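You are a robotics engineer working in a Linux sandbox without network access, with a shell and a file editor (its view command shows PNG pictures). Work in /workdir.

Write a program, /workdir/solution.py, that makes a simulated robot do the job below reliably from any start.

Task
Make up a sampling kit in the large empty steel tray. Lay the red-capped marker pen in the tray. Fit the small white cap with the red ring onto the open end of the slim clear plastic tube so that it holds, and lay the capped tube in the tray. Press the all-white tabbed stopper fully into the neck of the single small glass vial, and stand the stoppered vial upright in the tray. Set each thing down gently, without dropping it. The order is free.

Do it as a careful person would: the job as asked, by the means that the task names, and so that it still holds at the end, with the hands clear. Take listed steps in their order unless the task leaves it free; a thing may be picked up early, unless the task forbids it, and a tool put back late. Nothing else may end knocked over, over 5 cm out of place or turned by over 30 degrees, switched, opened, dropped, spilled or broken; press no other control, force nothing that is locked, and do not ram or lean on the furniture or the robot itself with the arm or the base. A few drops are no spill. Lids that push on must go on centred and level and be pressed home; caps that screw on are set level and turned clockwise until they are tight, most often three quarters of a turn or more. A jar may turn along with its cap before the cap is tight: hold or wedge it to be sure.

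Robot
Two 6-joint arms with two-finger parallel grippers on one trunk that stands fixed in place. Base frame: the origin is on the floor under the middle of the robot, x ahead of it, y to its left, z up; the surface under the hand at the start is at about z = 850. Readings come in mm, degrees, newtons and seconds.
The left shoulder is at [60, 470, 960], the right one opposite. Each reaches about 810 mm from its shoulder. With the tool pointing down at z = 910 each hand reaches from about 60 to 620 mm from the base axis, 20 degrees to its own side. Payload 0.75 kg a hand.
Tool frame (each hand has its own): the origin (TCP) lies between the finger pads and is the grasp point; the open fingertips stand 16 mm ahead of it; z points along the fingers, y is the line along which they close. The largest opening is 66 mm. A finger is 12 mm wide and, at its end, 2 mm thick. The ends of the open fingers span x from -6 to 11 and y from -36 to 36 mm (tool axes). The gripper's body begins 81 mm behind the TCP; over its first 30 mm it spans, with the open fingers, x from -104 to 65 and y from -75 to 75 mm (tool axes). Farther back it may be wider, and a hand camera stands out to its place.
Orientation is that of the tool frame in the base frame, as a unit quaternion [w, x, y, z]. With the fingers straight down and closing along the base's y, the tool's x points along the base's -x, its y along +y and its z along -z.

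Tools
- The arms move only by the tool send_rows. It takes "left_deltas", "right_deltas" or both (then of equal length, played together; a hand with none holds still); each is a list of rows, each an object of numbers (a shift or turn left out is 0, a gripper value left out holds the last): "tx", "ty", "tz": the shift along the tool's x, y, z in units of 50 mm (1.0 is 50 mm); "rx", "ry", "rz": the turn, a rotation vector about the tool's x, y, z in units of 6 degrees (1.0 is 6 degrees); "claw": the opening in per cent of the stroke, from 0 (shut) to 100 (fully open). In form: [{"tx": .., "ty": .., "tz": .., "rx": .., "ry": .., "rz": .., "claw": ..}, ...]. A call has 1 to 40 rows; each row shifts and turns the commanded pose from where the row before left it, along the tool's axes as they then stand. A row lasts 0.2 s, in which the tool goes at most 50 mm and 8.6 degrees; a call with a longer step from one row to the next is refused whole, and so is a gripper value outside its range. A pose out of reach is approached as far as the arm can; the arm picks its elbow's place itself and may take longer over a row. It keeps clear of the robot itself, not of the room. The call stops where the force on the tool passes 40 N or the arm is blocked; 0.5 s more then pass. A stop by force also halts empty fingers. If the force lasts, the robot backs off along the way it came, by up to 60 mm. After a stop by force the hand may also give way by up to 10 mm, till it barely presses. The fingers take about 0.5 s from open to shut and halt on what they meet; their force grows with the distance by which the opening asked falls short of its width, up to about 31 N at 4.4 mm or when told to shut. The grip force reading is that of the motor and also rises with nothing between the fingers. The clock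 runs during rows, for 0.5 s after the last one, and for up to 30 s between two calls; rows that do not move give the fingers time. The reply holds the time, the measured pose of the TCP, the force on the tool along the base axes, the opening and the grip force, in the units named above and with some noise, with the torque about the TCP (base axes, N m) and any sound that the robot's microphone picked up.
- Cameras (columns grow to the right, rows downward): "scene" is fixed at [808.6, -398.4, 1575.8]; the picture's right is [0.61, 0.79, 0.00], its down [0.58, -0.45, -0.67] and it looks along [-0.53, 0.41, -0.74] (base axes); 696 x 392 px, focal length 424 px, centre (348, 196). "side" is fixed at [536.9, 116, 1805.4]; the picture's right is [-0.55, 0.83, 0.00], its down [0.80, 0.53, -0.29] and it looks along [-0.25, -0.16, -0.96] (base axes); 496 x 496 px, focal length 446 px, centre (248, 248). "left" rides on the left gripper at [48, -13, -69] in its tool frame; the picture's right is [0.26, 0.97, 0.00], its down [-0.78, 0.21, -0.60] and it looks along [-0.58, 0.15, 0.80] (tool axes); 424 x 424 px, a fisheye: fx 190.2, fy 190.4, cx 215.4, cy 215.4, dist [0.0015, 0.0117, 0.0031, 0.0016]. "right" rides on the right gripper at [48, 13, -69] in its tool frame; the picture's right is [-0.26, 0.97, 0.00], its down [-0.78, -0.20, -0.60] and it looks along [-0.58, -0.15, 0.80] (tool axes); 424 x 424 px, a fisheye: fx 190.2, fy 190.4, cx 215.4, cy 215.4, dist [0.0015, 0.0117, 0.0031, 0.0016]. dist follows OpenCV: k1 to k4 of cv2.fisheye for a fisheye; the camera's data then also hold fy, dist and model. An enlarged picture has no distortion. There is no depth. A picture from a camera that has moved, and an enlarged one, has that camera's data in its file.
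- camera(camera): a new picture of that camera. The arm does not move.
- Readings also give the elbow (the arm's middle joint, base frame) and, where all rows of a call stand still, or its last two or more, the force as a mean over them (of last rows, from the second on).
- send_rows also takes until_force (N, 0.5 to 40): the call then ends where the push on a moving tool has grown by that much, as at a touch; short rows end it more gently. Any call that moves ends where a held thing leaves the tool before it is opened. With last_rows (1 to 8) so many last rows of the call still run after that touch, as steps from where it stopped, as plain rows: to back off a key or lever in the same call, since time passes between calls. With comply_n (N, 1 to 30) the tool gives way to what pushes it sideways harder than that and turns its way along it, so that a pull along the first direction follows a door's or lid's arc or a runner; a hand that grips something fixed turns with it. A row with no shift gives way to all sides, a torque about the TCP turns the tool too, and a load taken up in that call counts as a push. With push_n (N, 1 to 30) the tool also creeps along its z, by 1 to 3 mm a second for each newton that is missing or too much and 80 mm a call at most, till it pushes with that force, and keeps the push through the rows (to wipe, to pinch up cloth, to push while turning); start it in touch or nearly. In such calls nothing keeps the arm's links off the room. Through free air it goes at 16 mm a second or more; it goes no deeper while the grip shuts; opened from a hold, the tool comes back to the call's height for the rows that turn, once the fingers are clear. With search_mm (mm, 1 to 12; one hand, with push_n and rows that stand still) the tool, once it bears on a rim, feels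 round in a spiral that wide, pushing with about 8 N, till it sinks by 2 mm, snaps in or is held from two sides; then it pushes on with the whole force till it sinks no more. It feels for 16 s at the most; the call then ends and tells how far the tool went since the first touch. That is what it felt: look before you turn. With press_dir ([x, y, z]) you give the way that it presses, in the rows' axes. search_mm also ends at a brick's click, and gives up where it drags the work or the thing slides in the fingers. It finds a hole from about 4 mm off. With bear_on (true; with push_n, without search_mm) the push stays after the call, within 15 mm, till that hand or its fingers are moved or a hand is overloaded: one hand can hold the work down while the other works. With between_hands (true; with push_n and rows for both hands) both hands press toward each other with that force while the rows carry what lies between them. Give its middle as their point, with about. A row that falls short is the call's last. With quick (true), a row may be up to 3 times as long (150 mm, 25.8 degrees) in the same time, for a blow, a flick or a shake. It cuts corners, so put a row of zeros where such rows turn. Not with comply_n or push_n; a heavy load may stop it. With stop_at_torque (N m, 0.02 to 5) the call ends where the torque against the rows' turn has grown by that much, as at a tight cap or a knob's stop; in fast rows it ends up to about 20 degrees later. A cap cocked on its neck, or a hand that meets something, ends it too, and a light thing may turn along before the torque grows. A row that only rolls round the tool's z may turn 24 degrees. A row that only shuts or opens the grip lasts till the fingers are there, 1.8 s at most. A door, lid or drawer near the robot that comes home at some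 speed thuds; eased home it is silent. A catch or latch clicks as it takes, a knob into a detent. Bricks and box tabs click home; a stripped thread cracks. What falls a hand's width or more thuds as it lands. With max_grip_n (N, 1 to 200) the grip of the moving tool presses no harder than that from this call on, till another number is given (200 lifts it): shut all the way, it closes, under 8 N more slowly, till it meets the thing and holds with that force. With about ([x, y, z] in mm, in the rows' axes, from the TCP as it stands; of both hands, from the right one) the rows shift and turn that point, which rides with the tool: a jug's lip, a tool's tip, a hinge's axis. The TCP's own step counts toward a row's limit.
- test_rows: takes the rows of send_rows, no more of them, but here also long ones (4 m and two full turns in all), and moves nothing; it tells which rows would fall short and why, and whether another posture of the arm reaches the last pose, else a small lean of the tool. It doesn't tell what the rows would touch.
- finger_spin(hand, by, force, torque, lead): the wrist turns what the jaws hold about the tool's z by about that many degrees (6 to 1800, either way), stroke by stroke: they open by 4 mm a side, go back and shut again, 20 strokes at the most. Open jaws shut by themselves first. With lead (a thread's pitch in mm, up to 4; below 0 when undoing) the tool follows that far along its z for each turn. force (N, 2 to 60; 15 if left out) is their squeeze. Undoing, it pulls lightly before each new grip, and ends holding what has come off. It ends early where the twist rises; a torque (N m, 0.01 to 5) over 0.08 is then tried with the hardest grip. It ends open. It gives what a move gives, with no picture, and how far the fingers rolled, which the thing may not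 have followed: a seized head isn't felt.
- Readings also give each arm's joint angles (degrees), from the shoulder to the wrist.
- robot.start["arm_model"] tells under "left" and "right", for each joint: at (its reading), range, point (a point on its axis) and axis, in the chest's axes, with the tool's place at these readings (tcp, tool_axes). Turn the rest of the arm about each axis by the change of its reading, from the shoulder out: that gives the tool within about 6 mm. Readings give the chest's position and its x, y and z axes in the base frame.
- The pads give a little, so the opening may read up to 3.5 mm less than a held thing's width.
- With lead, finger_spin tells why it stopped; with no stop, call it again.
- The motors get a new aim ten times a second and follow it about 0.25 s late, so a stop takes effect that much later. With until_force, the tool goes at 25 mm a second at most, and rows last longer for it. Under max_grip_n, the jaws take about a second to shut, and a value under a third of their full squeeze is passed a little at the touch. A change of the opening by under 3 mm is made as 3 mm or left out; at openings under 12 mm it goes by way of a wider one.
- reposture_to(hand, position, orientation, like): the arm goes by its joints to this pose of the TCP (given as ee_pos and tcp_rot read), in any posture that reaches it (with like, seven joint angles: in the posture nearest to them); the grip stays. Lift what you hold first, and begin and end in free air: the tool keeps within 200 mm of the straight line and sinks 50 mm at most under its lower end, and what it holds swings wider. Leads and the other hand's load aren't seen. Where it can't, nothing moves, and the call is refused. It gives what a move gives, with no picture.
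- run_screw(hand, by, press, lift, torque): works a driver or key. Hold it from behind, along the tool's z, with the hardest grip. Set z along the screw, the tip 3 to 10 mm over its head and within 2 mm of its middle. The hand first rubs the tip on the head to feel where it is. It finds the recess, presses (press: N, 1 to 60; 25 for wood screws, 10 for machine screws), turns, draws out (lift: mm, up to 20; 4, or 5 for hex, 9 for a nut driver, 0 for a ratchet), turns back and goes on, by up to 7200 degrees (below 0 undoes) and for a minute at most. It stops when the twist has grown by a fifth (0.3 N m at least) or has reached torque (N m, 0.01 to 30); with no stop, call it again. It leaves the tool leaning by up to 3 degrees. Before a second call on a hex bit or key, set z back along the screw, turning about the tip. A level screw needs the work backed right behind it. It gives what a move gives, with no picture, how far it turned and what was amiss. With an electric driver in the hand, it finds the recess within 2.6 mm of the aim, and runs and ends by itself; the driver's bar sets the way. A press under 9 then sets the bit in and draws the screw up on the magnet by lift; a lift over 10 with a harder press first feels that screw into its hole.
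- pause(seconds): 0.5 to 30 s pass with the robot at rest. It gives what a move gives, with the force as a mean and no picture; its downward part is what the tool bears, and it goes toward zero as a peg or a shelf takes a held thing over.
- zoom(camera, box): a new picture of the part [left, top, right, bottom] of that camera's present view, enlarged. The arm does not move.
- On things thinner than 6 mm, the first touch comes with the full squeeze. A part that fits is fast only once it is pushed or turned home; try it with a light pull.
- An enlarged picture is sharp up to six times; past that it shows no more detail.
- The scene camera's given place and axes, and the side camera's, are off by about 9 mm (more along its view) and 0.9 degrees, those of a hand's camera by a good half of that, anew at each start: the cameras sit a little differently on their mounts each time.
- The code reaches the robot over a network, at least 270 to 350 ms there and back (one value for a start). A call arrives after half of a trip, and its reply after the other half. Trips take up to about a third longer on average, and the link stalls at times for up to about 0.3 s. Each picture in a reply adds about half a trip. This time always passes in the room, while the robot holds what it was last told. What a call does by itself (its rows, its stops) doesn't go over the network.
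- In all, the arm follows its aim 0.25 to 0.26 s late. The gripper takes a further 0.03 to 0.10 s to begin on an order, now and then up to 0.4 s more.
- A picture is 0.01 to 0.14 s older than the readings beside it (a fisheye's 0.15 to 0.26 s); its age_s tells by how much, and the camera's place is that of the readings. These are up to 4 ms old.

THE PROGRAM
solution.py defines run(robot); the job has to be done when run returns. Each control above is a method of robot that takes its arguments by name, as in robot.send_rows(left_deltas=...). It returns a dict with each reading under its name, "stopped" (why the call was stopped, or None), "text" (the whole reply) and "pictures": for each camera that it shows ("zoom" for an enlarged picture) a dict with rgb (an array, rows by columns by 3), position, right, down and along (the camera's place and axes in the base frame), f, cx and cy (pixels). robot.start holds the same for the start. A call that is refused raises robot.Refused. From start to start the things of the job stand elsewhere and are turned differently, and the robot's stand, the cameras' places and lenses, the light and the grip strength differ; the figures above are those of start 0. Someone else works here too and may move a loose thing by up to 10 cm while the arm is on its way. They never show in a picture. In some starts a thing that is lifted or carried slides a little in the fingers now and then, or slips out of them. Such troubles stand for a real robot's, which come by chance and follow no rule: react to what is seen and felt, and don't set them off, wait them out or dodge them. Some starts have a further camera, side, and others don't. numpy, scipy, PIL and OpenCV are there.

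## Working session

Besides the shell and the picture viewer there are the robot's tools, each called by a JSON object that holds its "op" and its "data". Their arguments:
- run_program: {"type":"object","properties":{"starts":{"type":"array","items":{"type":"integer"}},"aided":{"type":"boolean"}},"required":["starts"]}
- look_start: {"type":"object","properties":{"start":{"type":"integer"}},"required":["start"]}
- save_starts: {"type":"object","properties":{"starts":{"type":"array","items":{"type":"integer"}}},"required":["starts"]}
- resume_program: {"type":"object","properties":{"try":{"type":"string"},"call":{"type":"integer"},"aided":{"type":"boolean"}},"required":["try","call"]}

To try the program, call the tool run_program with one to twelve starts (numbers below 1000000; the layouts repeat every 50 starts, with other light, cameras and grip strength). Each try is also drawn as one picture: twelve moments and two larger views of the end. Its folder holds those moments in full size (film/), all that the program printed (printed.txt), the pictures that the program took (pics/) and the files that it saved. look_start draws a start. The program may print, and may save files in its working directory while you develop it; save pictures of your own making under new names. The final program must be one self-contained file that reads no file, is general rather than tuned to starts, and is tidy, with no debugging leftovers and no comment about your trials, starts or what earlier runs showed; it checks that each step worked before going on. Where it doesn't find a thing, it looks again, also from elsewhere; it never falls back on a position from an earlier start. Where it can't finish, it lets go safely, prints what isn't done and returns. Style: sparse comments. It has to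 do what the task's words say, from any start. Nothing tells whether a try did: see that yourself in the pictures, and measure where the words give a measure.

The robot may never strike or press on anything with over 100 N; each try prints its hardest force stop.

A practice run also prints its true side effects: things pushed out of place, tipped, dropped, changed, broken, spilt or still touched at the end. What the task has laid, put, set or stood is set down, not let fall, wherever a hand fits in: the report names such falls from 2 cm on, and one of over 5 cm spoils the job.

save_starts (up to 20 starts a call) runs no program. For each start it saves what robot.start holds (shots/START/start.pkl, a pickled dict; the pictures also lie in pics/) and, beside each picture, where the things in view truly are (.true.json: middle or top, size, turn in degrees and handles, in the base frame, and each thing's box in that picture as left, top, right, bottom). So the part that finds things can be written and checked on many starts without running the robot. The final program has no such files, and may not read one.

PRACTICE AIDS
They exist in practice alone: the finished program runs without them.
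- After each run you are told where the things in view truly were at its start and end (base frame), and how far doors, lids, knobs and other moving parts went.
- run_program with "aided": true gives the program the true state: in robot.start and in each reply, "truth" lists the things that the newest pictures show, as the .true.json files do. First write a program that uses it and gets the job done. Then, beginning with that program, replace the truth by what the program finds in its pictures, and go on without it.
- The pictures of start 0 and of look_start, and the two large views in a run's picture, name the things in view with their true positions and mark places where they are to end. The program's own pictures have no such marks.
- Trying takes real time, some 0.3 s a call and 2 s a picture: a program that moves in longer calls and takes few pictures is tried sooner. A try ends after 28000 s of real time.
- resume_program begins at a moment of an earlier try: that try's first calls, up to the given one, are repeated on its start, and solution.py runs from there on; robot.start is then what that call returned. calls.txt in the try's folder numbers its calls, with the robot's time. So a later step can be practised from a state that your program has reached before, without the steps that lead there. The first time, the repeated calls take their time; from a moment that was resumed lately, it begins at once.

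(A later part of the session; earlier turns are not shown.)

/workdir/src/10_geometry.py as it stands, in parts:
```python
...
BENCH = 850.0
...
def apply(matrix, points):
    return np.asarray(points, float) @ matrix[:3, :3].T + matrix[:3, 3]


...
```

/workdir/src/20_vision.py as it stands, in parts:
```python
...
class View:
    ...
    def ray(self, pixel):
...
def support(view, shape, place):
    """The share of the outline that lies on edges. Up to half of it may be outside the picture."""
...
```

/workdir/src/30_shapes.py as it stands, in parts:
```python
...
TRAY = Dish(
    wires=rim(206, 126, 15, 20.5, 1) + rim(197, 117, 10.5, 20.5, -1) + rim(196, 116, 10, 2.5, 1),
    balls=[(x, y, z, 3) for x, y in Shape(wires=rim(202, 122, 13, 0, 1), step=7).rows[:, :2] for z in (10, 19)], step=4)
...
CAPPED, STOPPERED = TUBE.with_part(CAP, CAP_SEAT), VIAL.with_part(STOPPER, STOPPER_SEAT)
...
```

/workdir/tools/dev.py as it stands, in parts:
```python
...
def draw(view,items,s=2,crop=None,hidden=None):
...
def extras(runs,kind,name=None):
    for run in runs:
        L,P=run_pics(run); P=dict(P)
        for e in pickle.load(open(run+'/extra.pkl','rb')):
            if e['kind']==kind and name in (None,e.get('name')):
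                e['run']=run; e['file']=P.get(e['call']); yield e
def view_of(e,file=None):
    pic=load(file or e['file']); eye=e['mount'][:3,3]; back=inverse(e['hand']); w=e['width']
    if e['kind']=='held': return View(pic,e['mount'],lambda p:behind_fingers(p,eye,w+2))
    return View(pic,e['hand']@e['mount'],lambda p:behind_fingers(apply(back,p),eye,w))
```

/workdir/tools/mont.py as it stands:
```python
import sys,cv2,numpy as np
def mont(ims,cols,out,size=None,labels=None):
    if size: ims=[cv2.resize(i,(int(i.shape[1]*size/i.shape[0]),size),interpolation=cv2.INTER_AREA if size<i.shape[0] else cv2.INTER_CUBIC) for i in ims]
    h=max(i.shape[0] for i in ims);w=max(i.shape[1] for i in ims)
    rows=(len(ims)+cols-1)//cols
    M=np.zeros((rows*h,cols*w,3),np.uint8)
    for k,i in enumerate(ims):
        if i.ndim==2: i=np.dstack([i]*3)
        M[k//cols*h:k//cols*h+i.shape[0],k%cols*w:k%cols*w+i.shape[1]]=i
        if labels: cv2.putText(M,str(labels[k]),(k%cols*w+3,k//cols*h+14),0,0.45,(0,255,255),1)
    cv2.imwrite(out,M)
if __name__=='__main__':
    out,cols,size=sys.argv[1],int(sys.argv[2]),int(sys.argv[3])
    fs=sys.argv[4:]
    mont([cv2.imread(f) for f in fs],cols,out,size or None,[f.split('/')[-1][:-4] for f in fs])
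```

View /workdir/v/a.png

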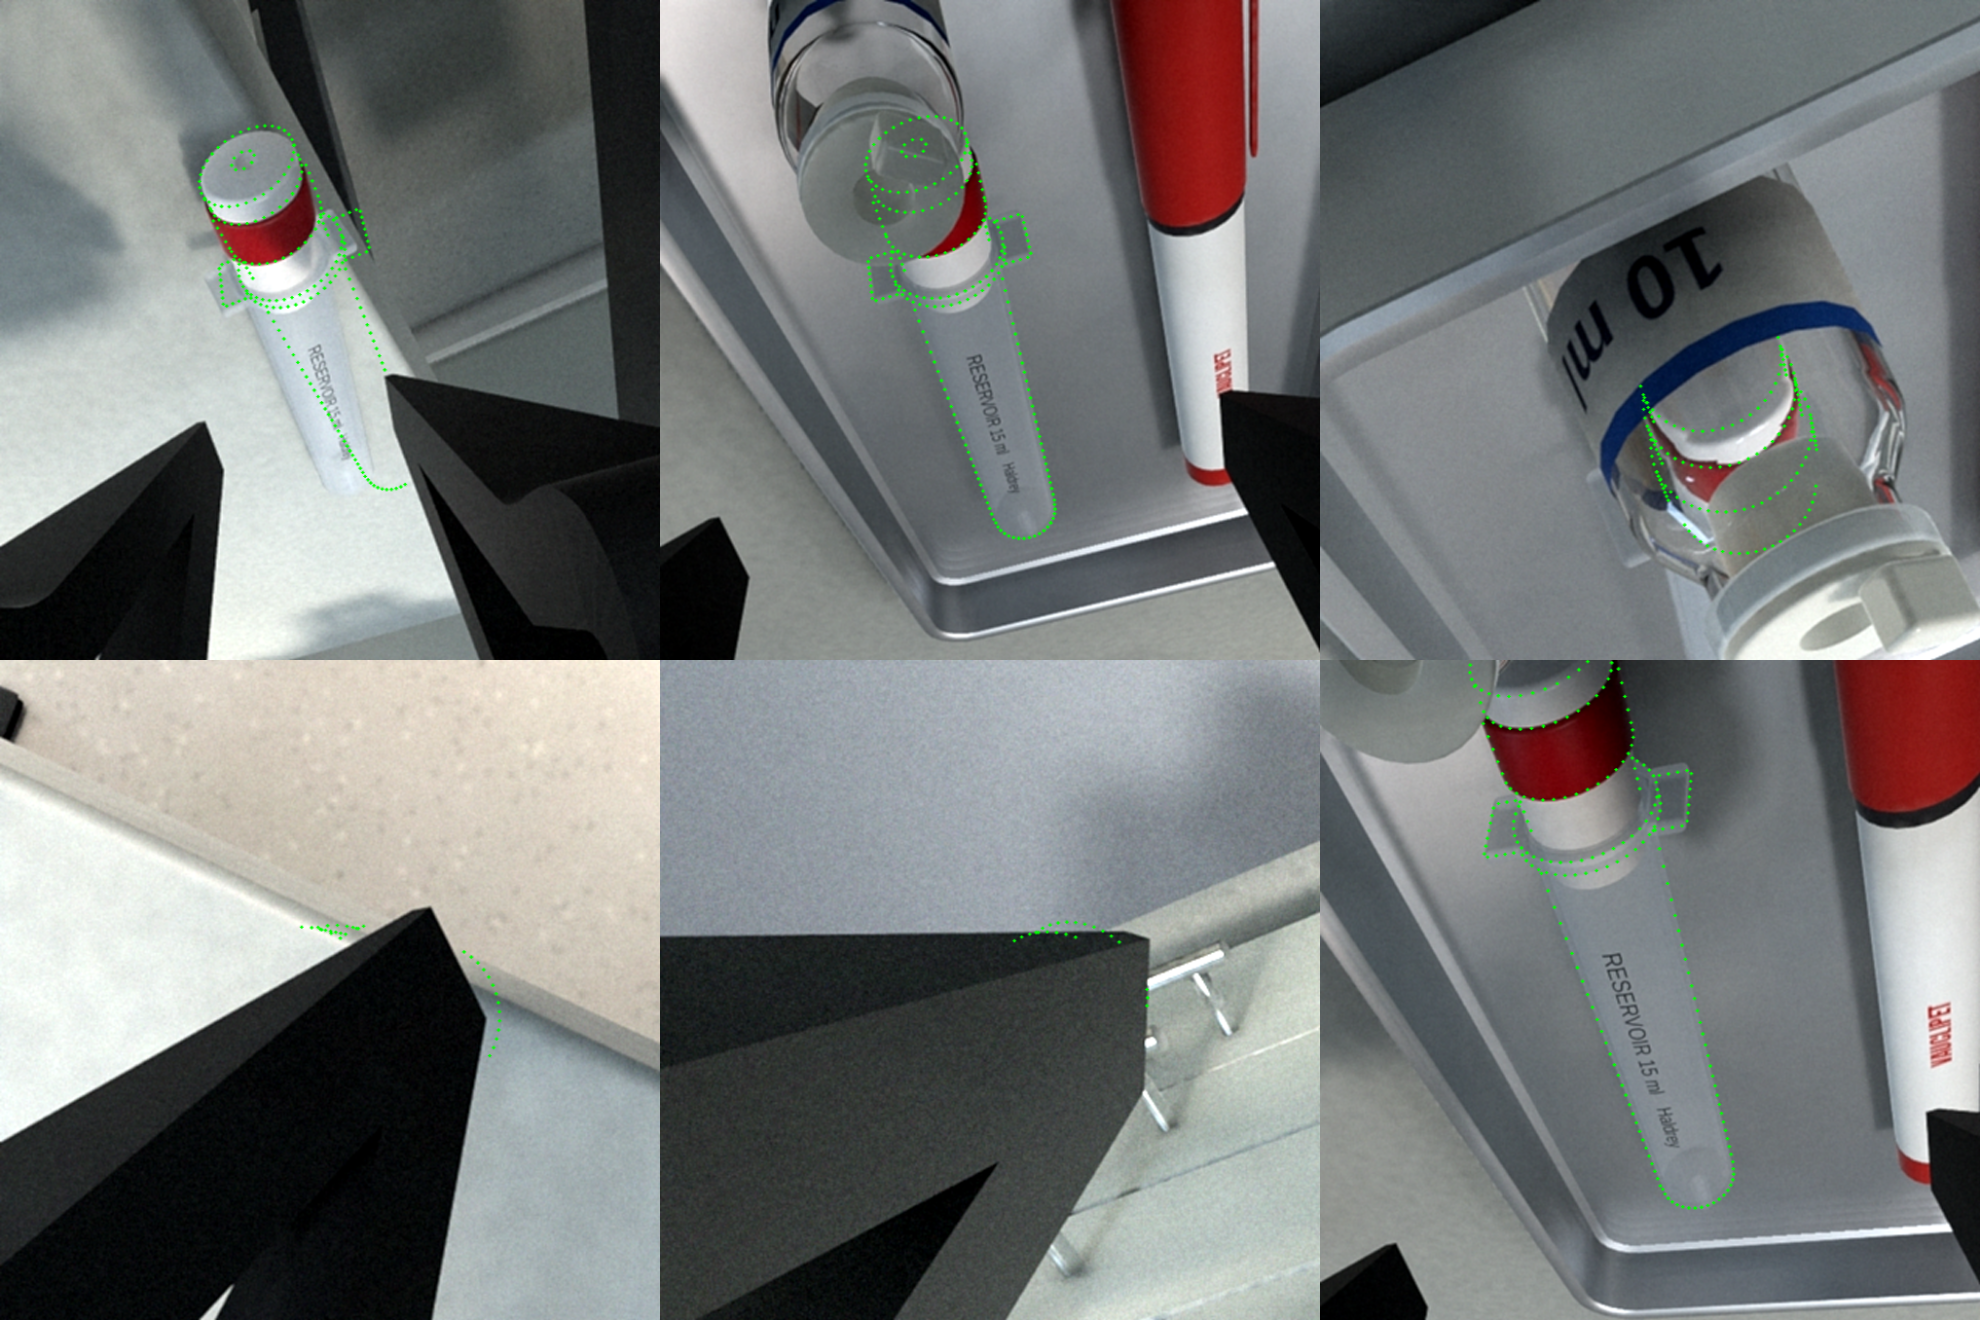

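```bash
cd /workdir; sed -n '/^#311/,/^#365/p' runs/031_start11/diag.txt | sed 's/  */ /g' | cut -c1-170; cd tools; cat > t16.py <<'EOF'
from dev import *
run='../runs/031_start11'
E=[e for e in extras([run],'look','tube') if 330<e['call']<380]
for e in E: print(e['call'],e['truth'],apply(e['prior'],[[0,0,0],[0,0,-104]]).round())
e=[e for e in E if e['call']==343][0]; v=view_of(e)
for px in ((250,80),(290,200),(180,0)):
    r=v.ray(np.array(px)); print(v.eye+r*(BENCH-v.eye[2])/r[2])
print(support(v,CAPPED,e['prior']))
ims=[cv2.resize(draw(view_of(x),[(CAPPED,x['prior']),(CAPPED,x['place'])],s=1.6),(660,660)) for x in E[:3]]
cv2.imwrite('../v/a.png',np.hstack(ims))
EOF
python3 t16.py
```

```text
#311 t779 STEP ['lay the tube in the tray']
#311 t779 CHECKPOINT 2
#311 t779 plan tube 2.7 left False -> [269. 91. 855.] tilt 14 False
#315 t791 held l tube w17.2 far0.52 0.52 moved [-0.4 0.3 0.3] [-0.2 1.2 0.4] err [ 5.3 -1.9 -0.2] tilt 90.4/90 
#334 t830 sink l 5 left 10.7 n 18 miss [-0.88 0.8 ] max 1.4 push 5.8 [ 3.1 -3.8 10.4]
#337 t834 look l tube (12) 0.65 moved [-0.5 0.8 0.7] err [ 5.2 -1.2 0.2] tilt 89.1/89
#337 t834 plan tube 1.7 right [270. 94. 856.] tilt 29 -> [535. -87. 857.] tilt 29 True
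#343 t851 look r tube (10) 0.35 moved [-7.4 -0. -2.5] err [-4.3 -0.8 -2.3] tilt 89.0/89
#343 t851 TROUBLE the tube is not where it was
#350 t869 look l tray (96) 0.87 moved [ 1.2 -0.7 -0.2] err [ 3.3 -4. -0.6] tilt 0.1/0
#354 t883 look r marker (48) 0.79 moved [0.1 0.7 0. ] err [ 4.1 -2.6 -1.8] tilt 90.0/0
#355 t883 look r marker (rec:.78) 0.78 moved [-0.2 -0.4 0.3] err [ 3.9 -3. -1.5] tilt 89.9/0
#358 t891 look r vial (48) 0.84 moved [-0.4 -0.1 0.5] err [ 2. -1.6 -1.1] tilt 0.2/0
#359 t891 look r vial (rec:.79:.62) 0.79 moved [ 0.2 -0. -0.6] err [ 2.2 -1.6 -1.7] tilt 0.3/0
#362 t898 look r stopper (48) 0.76 moved [0.2 0. 0.3] err [ 3. -1.2 -0.9] tilt 0.0/0
#363 t898 look r stopper (rec:.68) 0.68 moved [ 0.2 0.2 -0.8] err [ 3.2 -1.1 -1.7] tilt 0.0/0
#368 t913 look l tube (48) 0.60 moved [ 0.3 -0.9 -0.8] err [ 5.4 -2. -0.6] tilt 89.0/89
#369 t913 look l tube (rec:.69:.69) 0.69 moved [-0. 1.5 1.1] err [ 5.5 -0.6 0.5] tilt 89.1/89
#369 t913 plan tube 1.7 right [270. 95. 856.] tilt 29 -> [550. -72. 857.] tilt 29 True
#375 t932 look r tube (10) 0.50 moved [-0.2 -0.3 -4.4] err [ 5.4 -0.9 -3.9] tilt 89.0/89
#379 t939 look r tube (5) 0.53 moved [ 0. 0.1 -0.7] err [ 5.4 -0.8 -4.7] tilt 88.8/89
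#385 t950 held r tube w17.2 far0.55 0.55 moved [-0.6 0.2 -0.1] [-0.2 0.7 -0.2] err [ 4.1 -1.3 -5.9] tilt 88.4/89 
#385 t950 plan tube 0.8 right False -> [549. -70. 857.] tilt 30 True
#389 t961 look r tray (96) 0.55 moved [-0.1 0.8 -0.2] err [ 3.2 -3.2 -0.8] tilt 0.2/0
#390 t961 held r tube w17.2 far0.52 0.52 moved [-0.5 -0.3 0.1] [ 0.3 -0.6 0.1] err [ 4. -2.3 -2.1] tilt 89.5/89 
#416 t1013 sink r 5 left 9.8 n 25 miss [-0.26 -0.46] max 1.2 push 5.2 [ 1.8 2.4 11.3]
#419 t1018 look r tube (12) 0.60 moved [ 0.7 -0.8 0.7] err [ 4.1 -2. -1.8] tilt 89.3/89
#419 t1018 STEP ['put the stopper in the vial']
#419 t1018 CHECKPOINT 3
#419 t1018 plan stopper 0.0 right [ 309. -133. 858.] tilt 0 -> [ 435. -217. 923.] tilt 0 True
#424 t1028 look r stopper (10) 0.72 moved [-0.6 -0.6 0.8] err [ 2.6 -1.6 -0.9] tilt 0.1/0
#426 t1030 look r stopper (5) 0.68 moved [ 0.1 0.3 -0.3] err [ 2.7 -1.4 -1.2] tilt 0.2/0
#431 t1039 held r stopper w18.2 far0.64 0.64 moved [-1.1 -0.3 1.1] [ 0.7 -1.6 0.3] err [ 3.3 -1.1 -2.2] tilt 1.8/0 
#431 t1039 plan stopper 0.0 right False -> [ 434. -217. 924.] tilt 2 True
#435 t1048 held r stopper w18.2 far0.67 0.67 moved [-0.2 -0.1 0.5] [0.2 0.4 0. ] err [ 2.8 -1.2 -1.7] tilt 0.3/2 
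#436 t1048 look r vial (10) 0.77 moved [ 0.3 -0. 0.3] err [ 2.5 -1.6 -1.4] tilt 0.4/0
#439 t1055 held r stopper w18.2 far0.66 0.66 moved [ 0.1 0.1 -0.1] [-0.2 -0. -0. ] err [ 2.5 -0.6 -1.2] tilt 0.3/2 kept
#440 t1055 look r vial (4) 0.75 moved [-0.4 -0.1 1.4] err [ 2.1 -1.7 0. ] tilt 0.5/0
#457 t1088 sink r 6 left -1.3 n 17 miss [0.34 0.41] max 1.0 push 0.0 [1.1 0.8 3.7]
#459 t1092 STEP ['press the stopper home']
#459 t1092 CHECKPOINT 4
#462 t1096 look r vial (8) 0.75 moved [-0.8 -0.5 0. ] err [ 2.3 -1.2 0. ] tilt 0.6/0
#464 t1101 look r vial (8) 0.75 moved [-0. 0.2 -0.3] err [ 2.2 -1. -0.2] tilt 0.5/0
#487 t1145 sink r 12 left 6.1 n 20 miss [-0.16 -0.04] max 0.6 push 12.1 [-2.2 -1.2 16. ]
#488 t1147 STEP ['stand the vial in the tray']
#488 t1147 CHECKPOINT 5
#488 t1147 plan vial 3.1 right [ 435. -216. 869.] tilt 15 -> [ 515. -121. 870.] tilt 15 True
#492 t1155 look r vial (10) 0.69 moved [ 0.3 1.1 -0.5] err [ 2.5 -0.9 -0.7] tilt 0.3/0
#494 t1158 look r vial (5) 0.64 moved [-0.7 -0.2 1.4] err [ 1.8 -1.1 0.6] tilt 0.6/0
#499 t1167 held r vial w23.0 far0.65 0.65 moved [-0.4 0.1 1.7] [ 0.9 0.3 -0.1] err [ 1.9 -0.7 -1.6] tilt 1.1/0 
#499 t1167 plan vial 2.9 right False -> [ 514. -121. 871.] tilt 15 True
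#503 t1177 look r tray (96) 0.60 moved [-0.3 -0.8 0.8] err [ 2.9 -4. -0.1] tilt 0.2/0
#504 t1177 held r vial w23.0 far0.63 0.63 moved [-0. 0. 0.1] [0. 0.2 0.4] err [ 2.9 -1.8 -2.3] tilt 0.5/1 kept
#534 t1237 sink r 5 left 10.4 n 26 miss [-0.35 -0.98] max 1.9 push 5.3 [-2.5 -2.3 9.3]
#537 t1242 look r vial (12) 0.60 moved [-1. 0.4 -0.3] err [ 2.9 -1.1 -2.4] tilt 0.6/0
#537 t1242 STEP []
#537 t1242 CHECKPOINT 6
#542 t1256 look l tray (96) 0.83 moved [ 0.6 0. -0.8] err [ 3.5 -4. -0.9] tilt 0.1/0
#547 t1272 look r marker (48) 0.79 moved [ 0.6 0.5 -0.5] err [ 4.5 -2.5 -1.9] tilt 90.0/0
#548 t1272 look r marker (rec:.78) 0.78 moved [-0.2 -0.3 0.3] err [ 4.3 -2.8 -1.7] tilt 89.9/0
#551 t1280 look r vial (48) 0.62 moved [ 0.7 0.1 -0.6] err [ 3.6 -1. -3. ] tilt 0.3/0
#552 t1280 look r vial (rec:.41:.58) 0.58 moved [-1. -0.7 1.2] err [ 2.6 -1.7 -1.8] tilt 0.6/0
#555 t1286 look r tube (48) 0.48 moved [ 0.1 -0.3 -0.5] err [ 4.1 -2.3 -2.4] tilt 89.0/89
#556 t1286 look r tube (rec:.58:.49) 0.58 moved [0.1 0.2 0.3] err [ 4.2 -2.1 -2. ] tilt 89.2/89
#556 t1286 JOINED tube False
#556 t1286 search cap
#567 t1318 look r cap (48) 0.29 moved [-61.3 8.2 1. ] err [-48.3 -1.3 3. ] tilt 0.3/89
#568 t1318 look r cap (rec:.26) 0.26 moved [-0.2 -0.2 0.7] err [-48.5 -1.5 3.7] tilt 0.1/89
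#573 t1332 look r cap (48) 0.39 moved [-6.9 -0.5 -0.5] err [ -0.8 -15.7 -4. ] tilt 87.0/89
#574 t1332 look r cap (rec:.39) 0.39 moved [ 6.8 20.3 -0.5] err [ 5.9 4.6 -4.5] tilt 87.0/89
#579 t1344 look r cap (48) 0.28 moved [-11.9 -9. -3.7] err [ -1.9 -20. -1.7] tilt 180.0/89
#580 t1344 look r cap (rec:.28) 0.28 moved [-0. 0.3 -1.1] err [ -1.9 -19.7 -2.8] tilt 179.8/89
#584 t1356 look r cap (48) 0.22 moved [ 5.5 14.9 0. ] err [-317.9 -253.4 2. ] tilt 0.0/89
#585 t1356 look r cap (rec:.14) 0.14 moved [ 0. -0. -0.2] err [-317.9 -253.5 1.8] tilt 0.1/89
#589 t1367 look r cap (48) 0.16 moved [-0.3 -1. 0.4] err [ 101.1 -237.6 -3.1] tilt 87.0/89
#590 t1367 look r cap (rec:.12) 0.12 moved [ 0.5 -0.1 -0.4] err [ 101.5 -237.7 -3.5] tilt 87.0/89
#595 t1380 look r cap (48) 0.45 moved [ 55.7 -31.9 0.1] err [-271. -302.5 2.1] tilt 180.0/89
#596 t1380 look r cap (rec:.42) 0.42 moved [0.2 0.8 0. ] err [-270.8 -301.7 2.1] tilt 180.0/89
#601 t1395 look l cap (48) 0.58 moved [ -9.4 -66.7 0.2] err [-340.2 413.2 2.2] tilt 0.0/89
#602 t1395 look l cap (rec:.50) 0.50 moved [-0.2 0.1 -0.1] err [-340.4 413.3 2.1] tilt 0.0/89
#602 t1395 STEP ['cap the tube']
#602 t1395 CHECKPOINT 5
#602 t1395 plan tube 4.7 right [550. -69. 856.] tilt 29 -> [292. 86. 856.] tilt 29 False
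#602 t1395 plan cap 1.2 left [187. 321. 867.] tilt 12 -> [299. -24. 867.] tilt 12 False
#602 t1395 plan tube 4.4 right [550. -69. 856.] tilt 29 -> [352. 121. 930.] tilt 60 True
#602 t1395 plan cap 0.0 left [187. 321. 867.] tilt 0 -> [352. 117. 964.] tilt 0 True
#602 t1395 plan tube 4.4 right [550. -69. 856.] tilt 29 -> [347. 128. 930.] tilt 60 True
#602 t1395 plan cap 0.0 left [187. 321. 867.] tilt 0 -> [352. 117. 964.] tilt 0 True
#605 t1406 look l cap (10) 0.16 moved [ 4.2 2.3 -0.5] err [-336.2 415.6 1.6] tilt 0.1/89
#605 t1406 TROUBLE the cap is not where it was
#611 t1418 look l tray (96) 0.83 moved [ 0. -0.2 0.2] err [ 3.5 -4.1 -0.7] tilt 0.1/0
#615 t1432 look r marker (48) 0.80 moved [ 0.2 0.1 -0.4] err [ 4.4 -2.7 -2.1] tilt 90.0/0
#616 t1432 look r marker (rec:.78) 0.78 moved [-0.1 -0.3 0.4] err [ 4.3 -3. -1.7] tilt 89.9/0
#621 t1447 look l cap (48) 0.30 moved [ 4. -41.9 -0.1] err [-336.3 371.3 2. ] tilt 0.1/89
#622 t1447 look l cap (rec:.19) 0.19 moved [-0.1 0.3 0.5] err [-336.4 371.7 2.5] tilt 0.1/89
#627 t1462 look r vial (48) 0.64 moved [ 1.3 0.7 -1.5] err [ 4. -1. -3.4] tilt 0.4/0
#628 t1462 look r vial (rec:.42:.58) 0.58 moved [-1.1 -0.7 1.4] err [ 2.9 -1.6 -2. ] tilt 0.7/0
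#632 t1471 look r tube (48) 0.58 moved [-0.6 -0.3 0.2] err [ 3.6 -2.4 -1.9] tilt 89.0/89
#633 t1471 look r tube (rec:.63:.65) 0.65 moved [0.1 0. 0.4] err [ 3.6 -2.3 -1.4] tilt 89.2/89
#633 t1471 JOINED tube True
#633 t1471 STEP []
#633 t1471 CHECKPOINT 6
#635 t1482 end; cpu 210
337 {'name': 'plastic reservoir tube', 'centre': [272.0, 122.0, 859.0], 'size': [29.0, 21.0, 104.0], 'yaw': -15.0, 'tilt': 89, 'foot_top_z': [845.0, 874.0]} [[264.  70. 859.]
 [291. 170. 858.]]
343 {'name': 'plastic reservoir tube', 'centre': [272.0, 122.0, 859.0], 'size': [29.0, 21.0, 104.0], 'yaw': -15.0, 'tilt': 89, 'foot_top_z': [845.0, 874.0]} [[264.  71. 860.]
 [291. 171. 858.]]
368 {'name': 'plastic reservoir tube', 'centre': [272.0, 122.0, 859.0], 'size': [29.0, 21.0, 104.0], 'yaw': -15.0, 'tilt': 89, 'foot_top_z': [845.0, 874.0]} [[264.  71. 860.]
 [291. 171. 858.]]
369 {'name': 'plastic reservoir tube', 'centre': [272.0, 122.0, 859.0], 'size': [29.0, 21.0, 104.0], 'yaw': -15.0, 'tilt': 89, 'foot_top_z': [845.0, 874.0]} [[264.  70. 859.]
 [291. 170. 858.]]
375 {'name': 'plastic reservoir tube', 'centre': [272.0, 122.0, 859.0], 'size': [29.0, 21.0, 104.0], 'yaw': -15.0, 'tilt': 89, 'foot_top_z': [845.0, 874.0]} [[264.  71. 860.]
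 [291. 172. 859.]]
379 {'name': 'plastic reservoir tube', 'centre': [272.0, 122.0, 859.0], 'size': [29.0, 21.0, 104.0], 'yaw': -15.0, 'tilt': 89, 'foot_top_z': [845.0, 874.0]} [[263.  71. 856.]
 [292. 171. 854.]]
[235.48  62.66 850.  ]
[238.53 113.41 850.  ]
[242.57  37.05 850.  ]
0.19491087855047762
```

View /workdir/v/a.png

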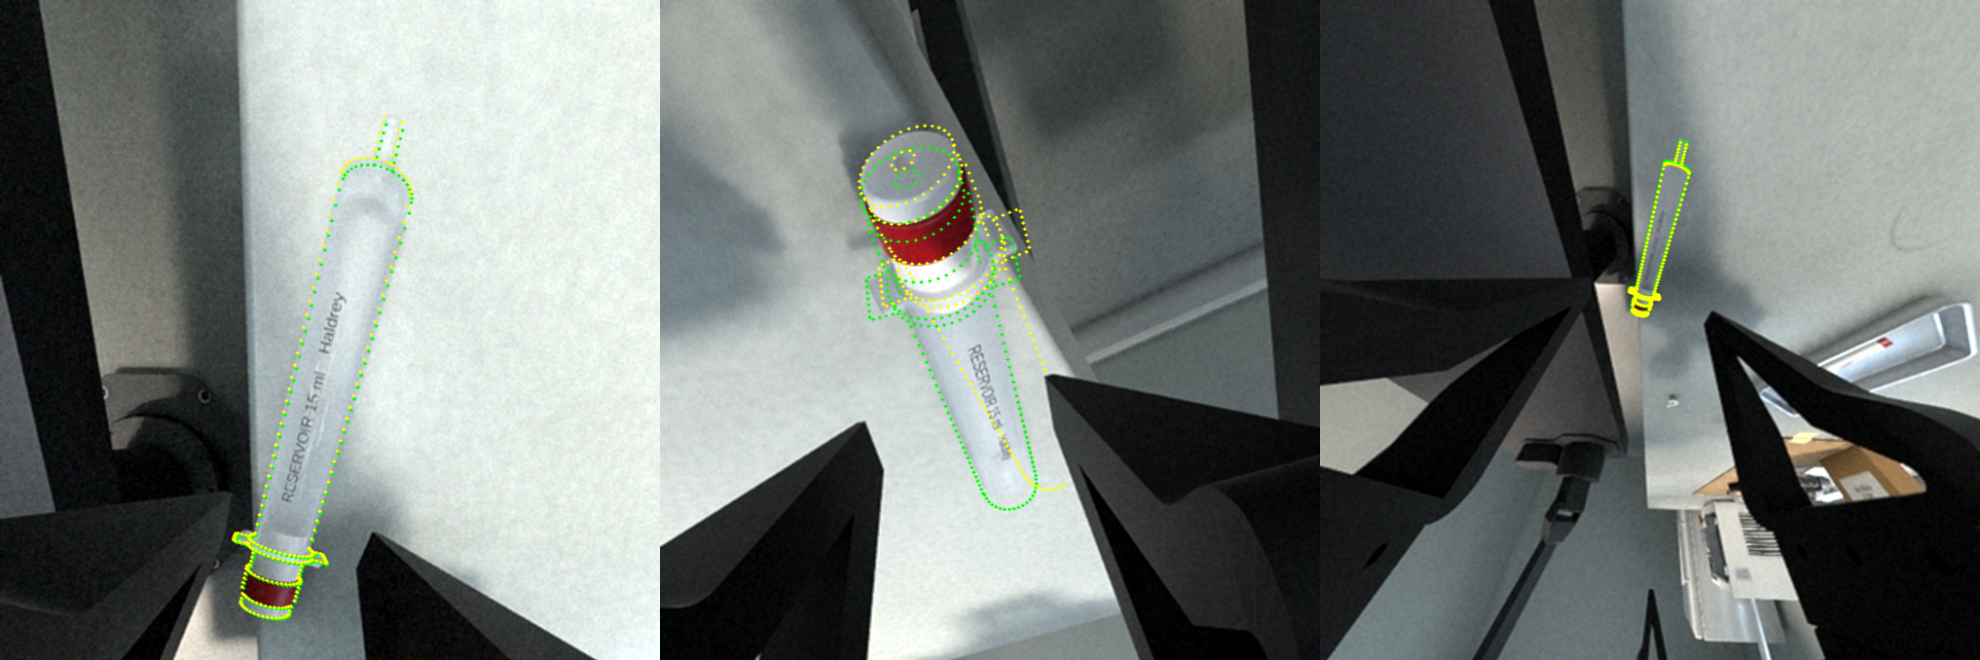

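```bash
cd /workdir; grep "tray (96)" runs/031_start13/diag.txt | sed 's/  */ /g'; grep -A12 "^#141" runs/031_start13/diag.txt | sed 's/  */ /g' | head -8; cd tools; cat > t16.py <<'EOF'
from dev import *
run='../runs/031_start13'
E=[e for e in extras([run],'look','tray') if 100<e['call']<450]
ims=[cv2.resize(draw(view_of(x),[(TRAY,x['prior']),(TRAY,x['place'])],s=1.6),(660,660)) for x in E[:3]]
cv2.imwrite('../v/a.png',np.hstack(ims))
EOF
python3 t16.py
```

```text
#55 t218 look r tray (96) 0.71 moved [ 0.7 0.1 -0.5] err [ 2.2 -3.1 -0.5] tilt 0.1/0
#141 t455 look r tray (96) 0.67 moved [ 1.3 -13. -0.1] err [ 3.5 -16.1 -0.6] tilt 0.1/0
#326 t873 look r tray (96) 0.64 moved [-0.1 4.7 1.1] err [ 3.4 -11.3 0.6] tilt 0.1/0
#437 t1092 look r tray (96) 0.56 moved [-1.9 8.9 -1.3] err [ 1.5 -2.4 -0.8] tilt 0.1/0
#468 t1152 look r tray (96) 0.72 moved [ 0.3 -1. -0.4] err [ 1.8 -3.4 -1.2] tilt 0.1/0
#141 t455 look r tray (96) 0.67 moved [ 1.3 -13. -0.1] err [ 3.5 -16.1 -0.6] tilt 0.1/0
#142 t455 held r marker w15.6 far0.72 0.72 moved [ 0. -0. 0.1] [-0. -0.1 -0. ] err [ 3.6 -2.9 -1.3] tilt 90.0/1 kept
#166 t503 sink r 5 left 11.4 n 23 miss [-0.22 -0.37] max 1.3 push 5.3 [-8. -2.8 9.2]
#169 t508 look r marker (12) 0.78 moved [ 1.3 1.7 -0.7] err [ 3.9 -2. -1.1] tilt 89.9/0
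#169 t508 STEP ['cap the tube']
#169 t508 CHECKPOINT 1
#169 t508 plan tube 1.5 left [324. 70. 857.] tilt 14 -> [ 275. -105. 931.] tilt 75 True
#169 t508 plan cap 0.0 right [303. -51. 866.] tilt 0 -> [ 278. -102. 964.] tilt 0 True
```

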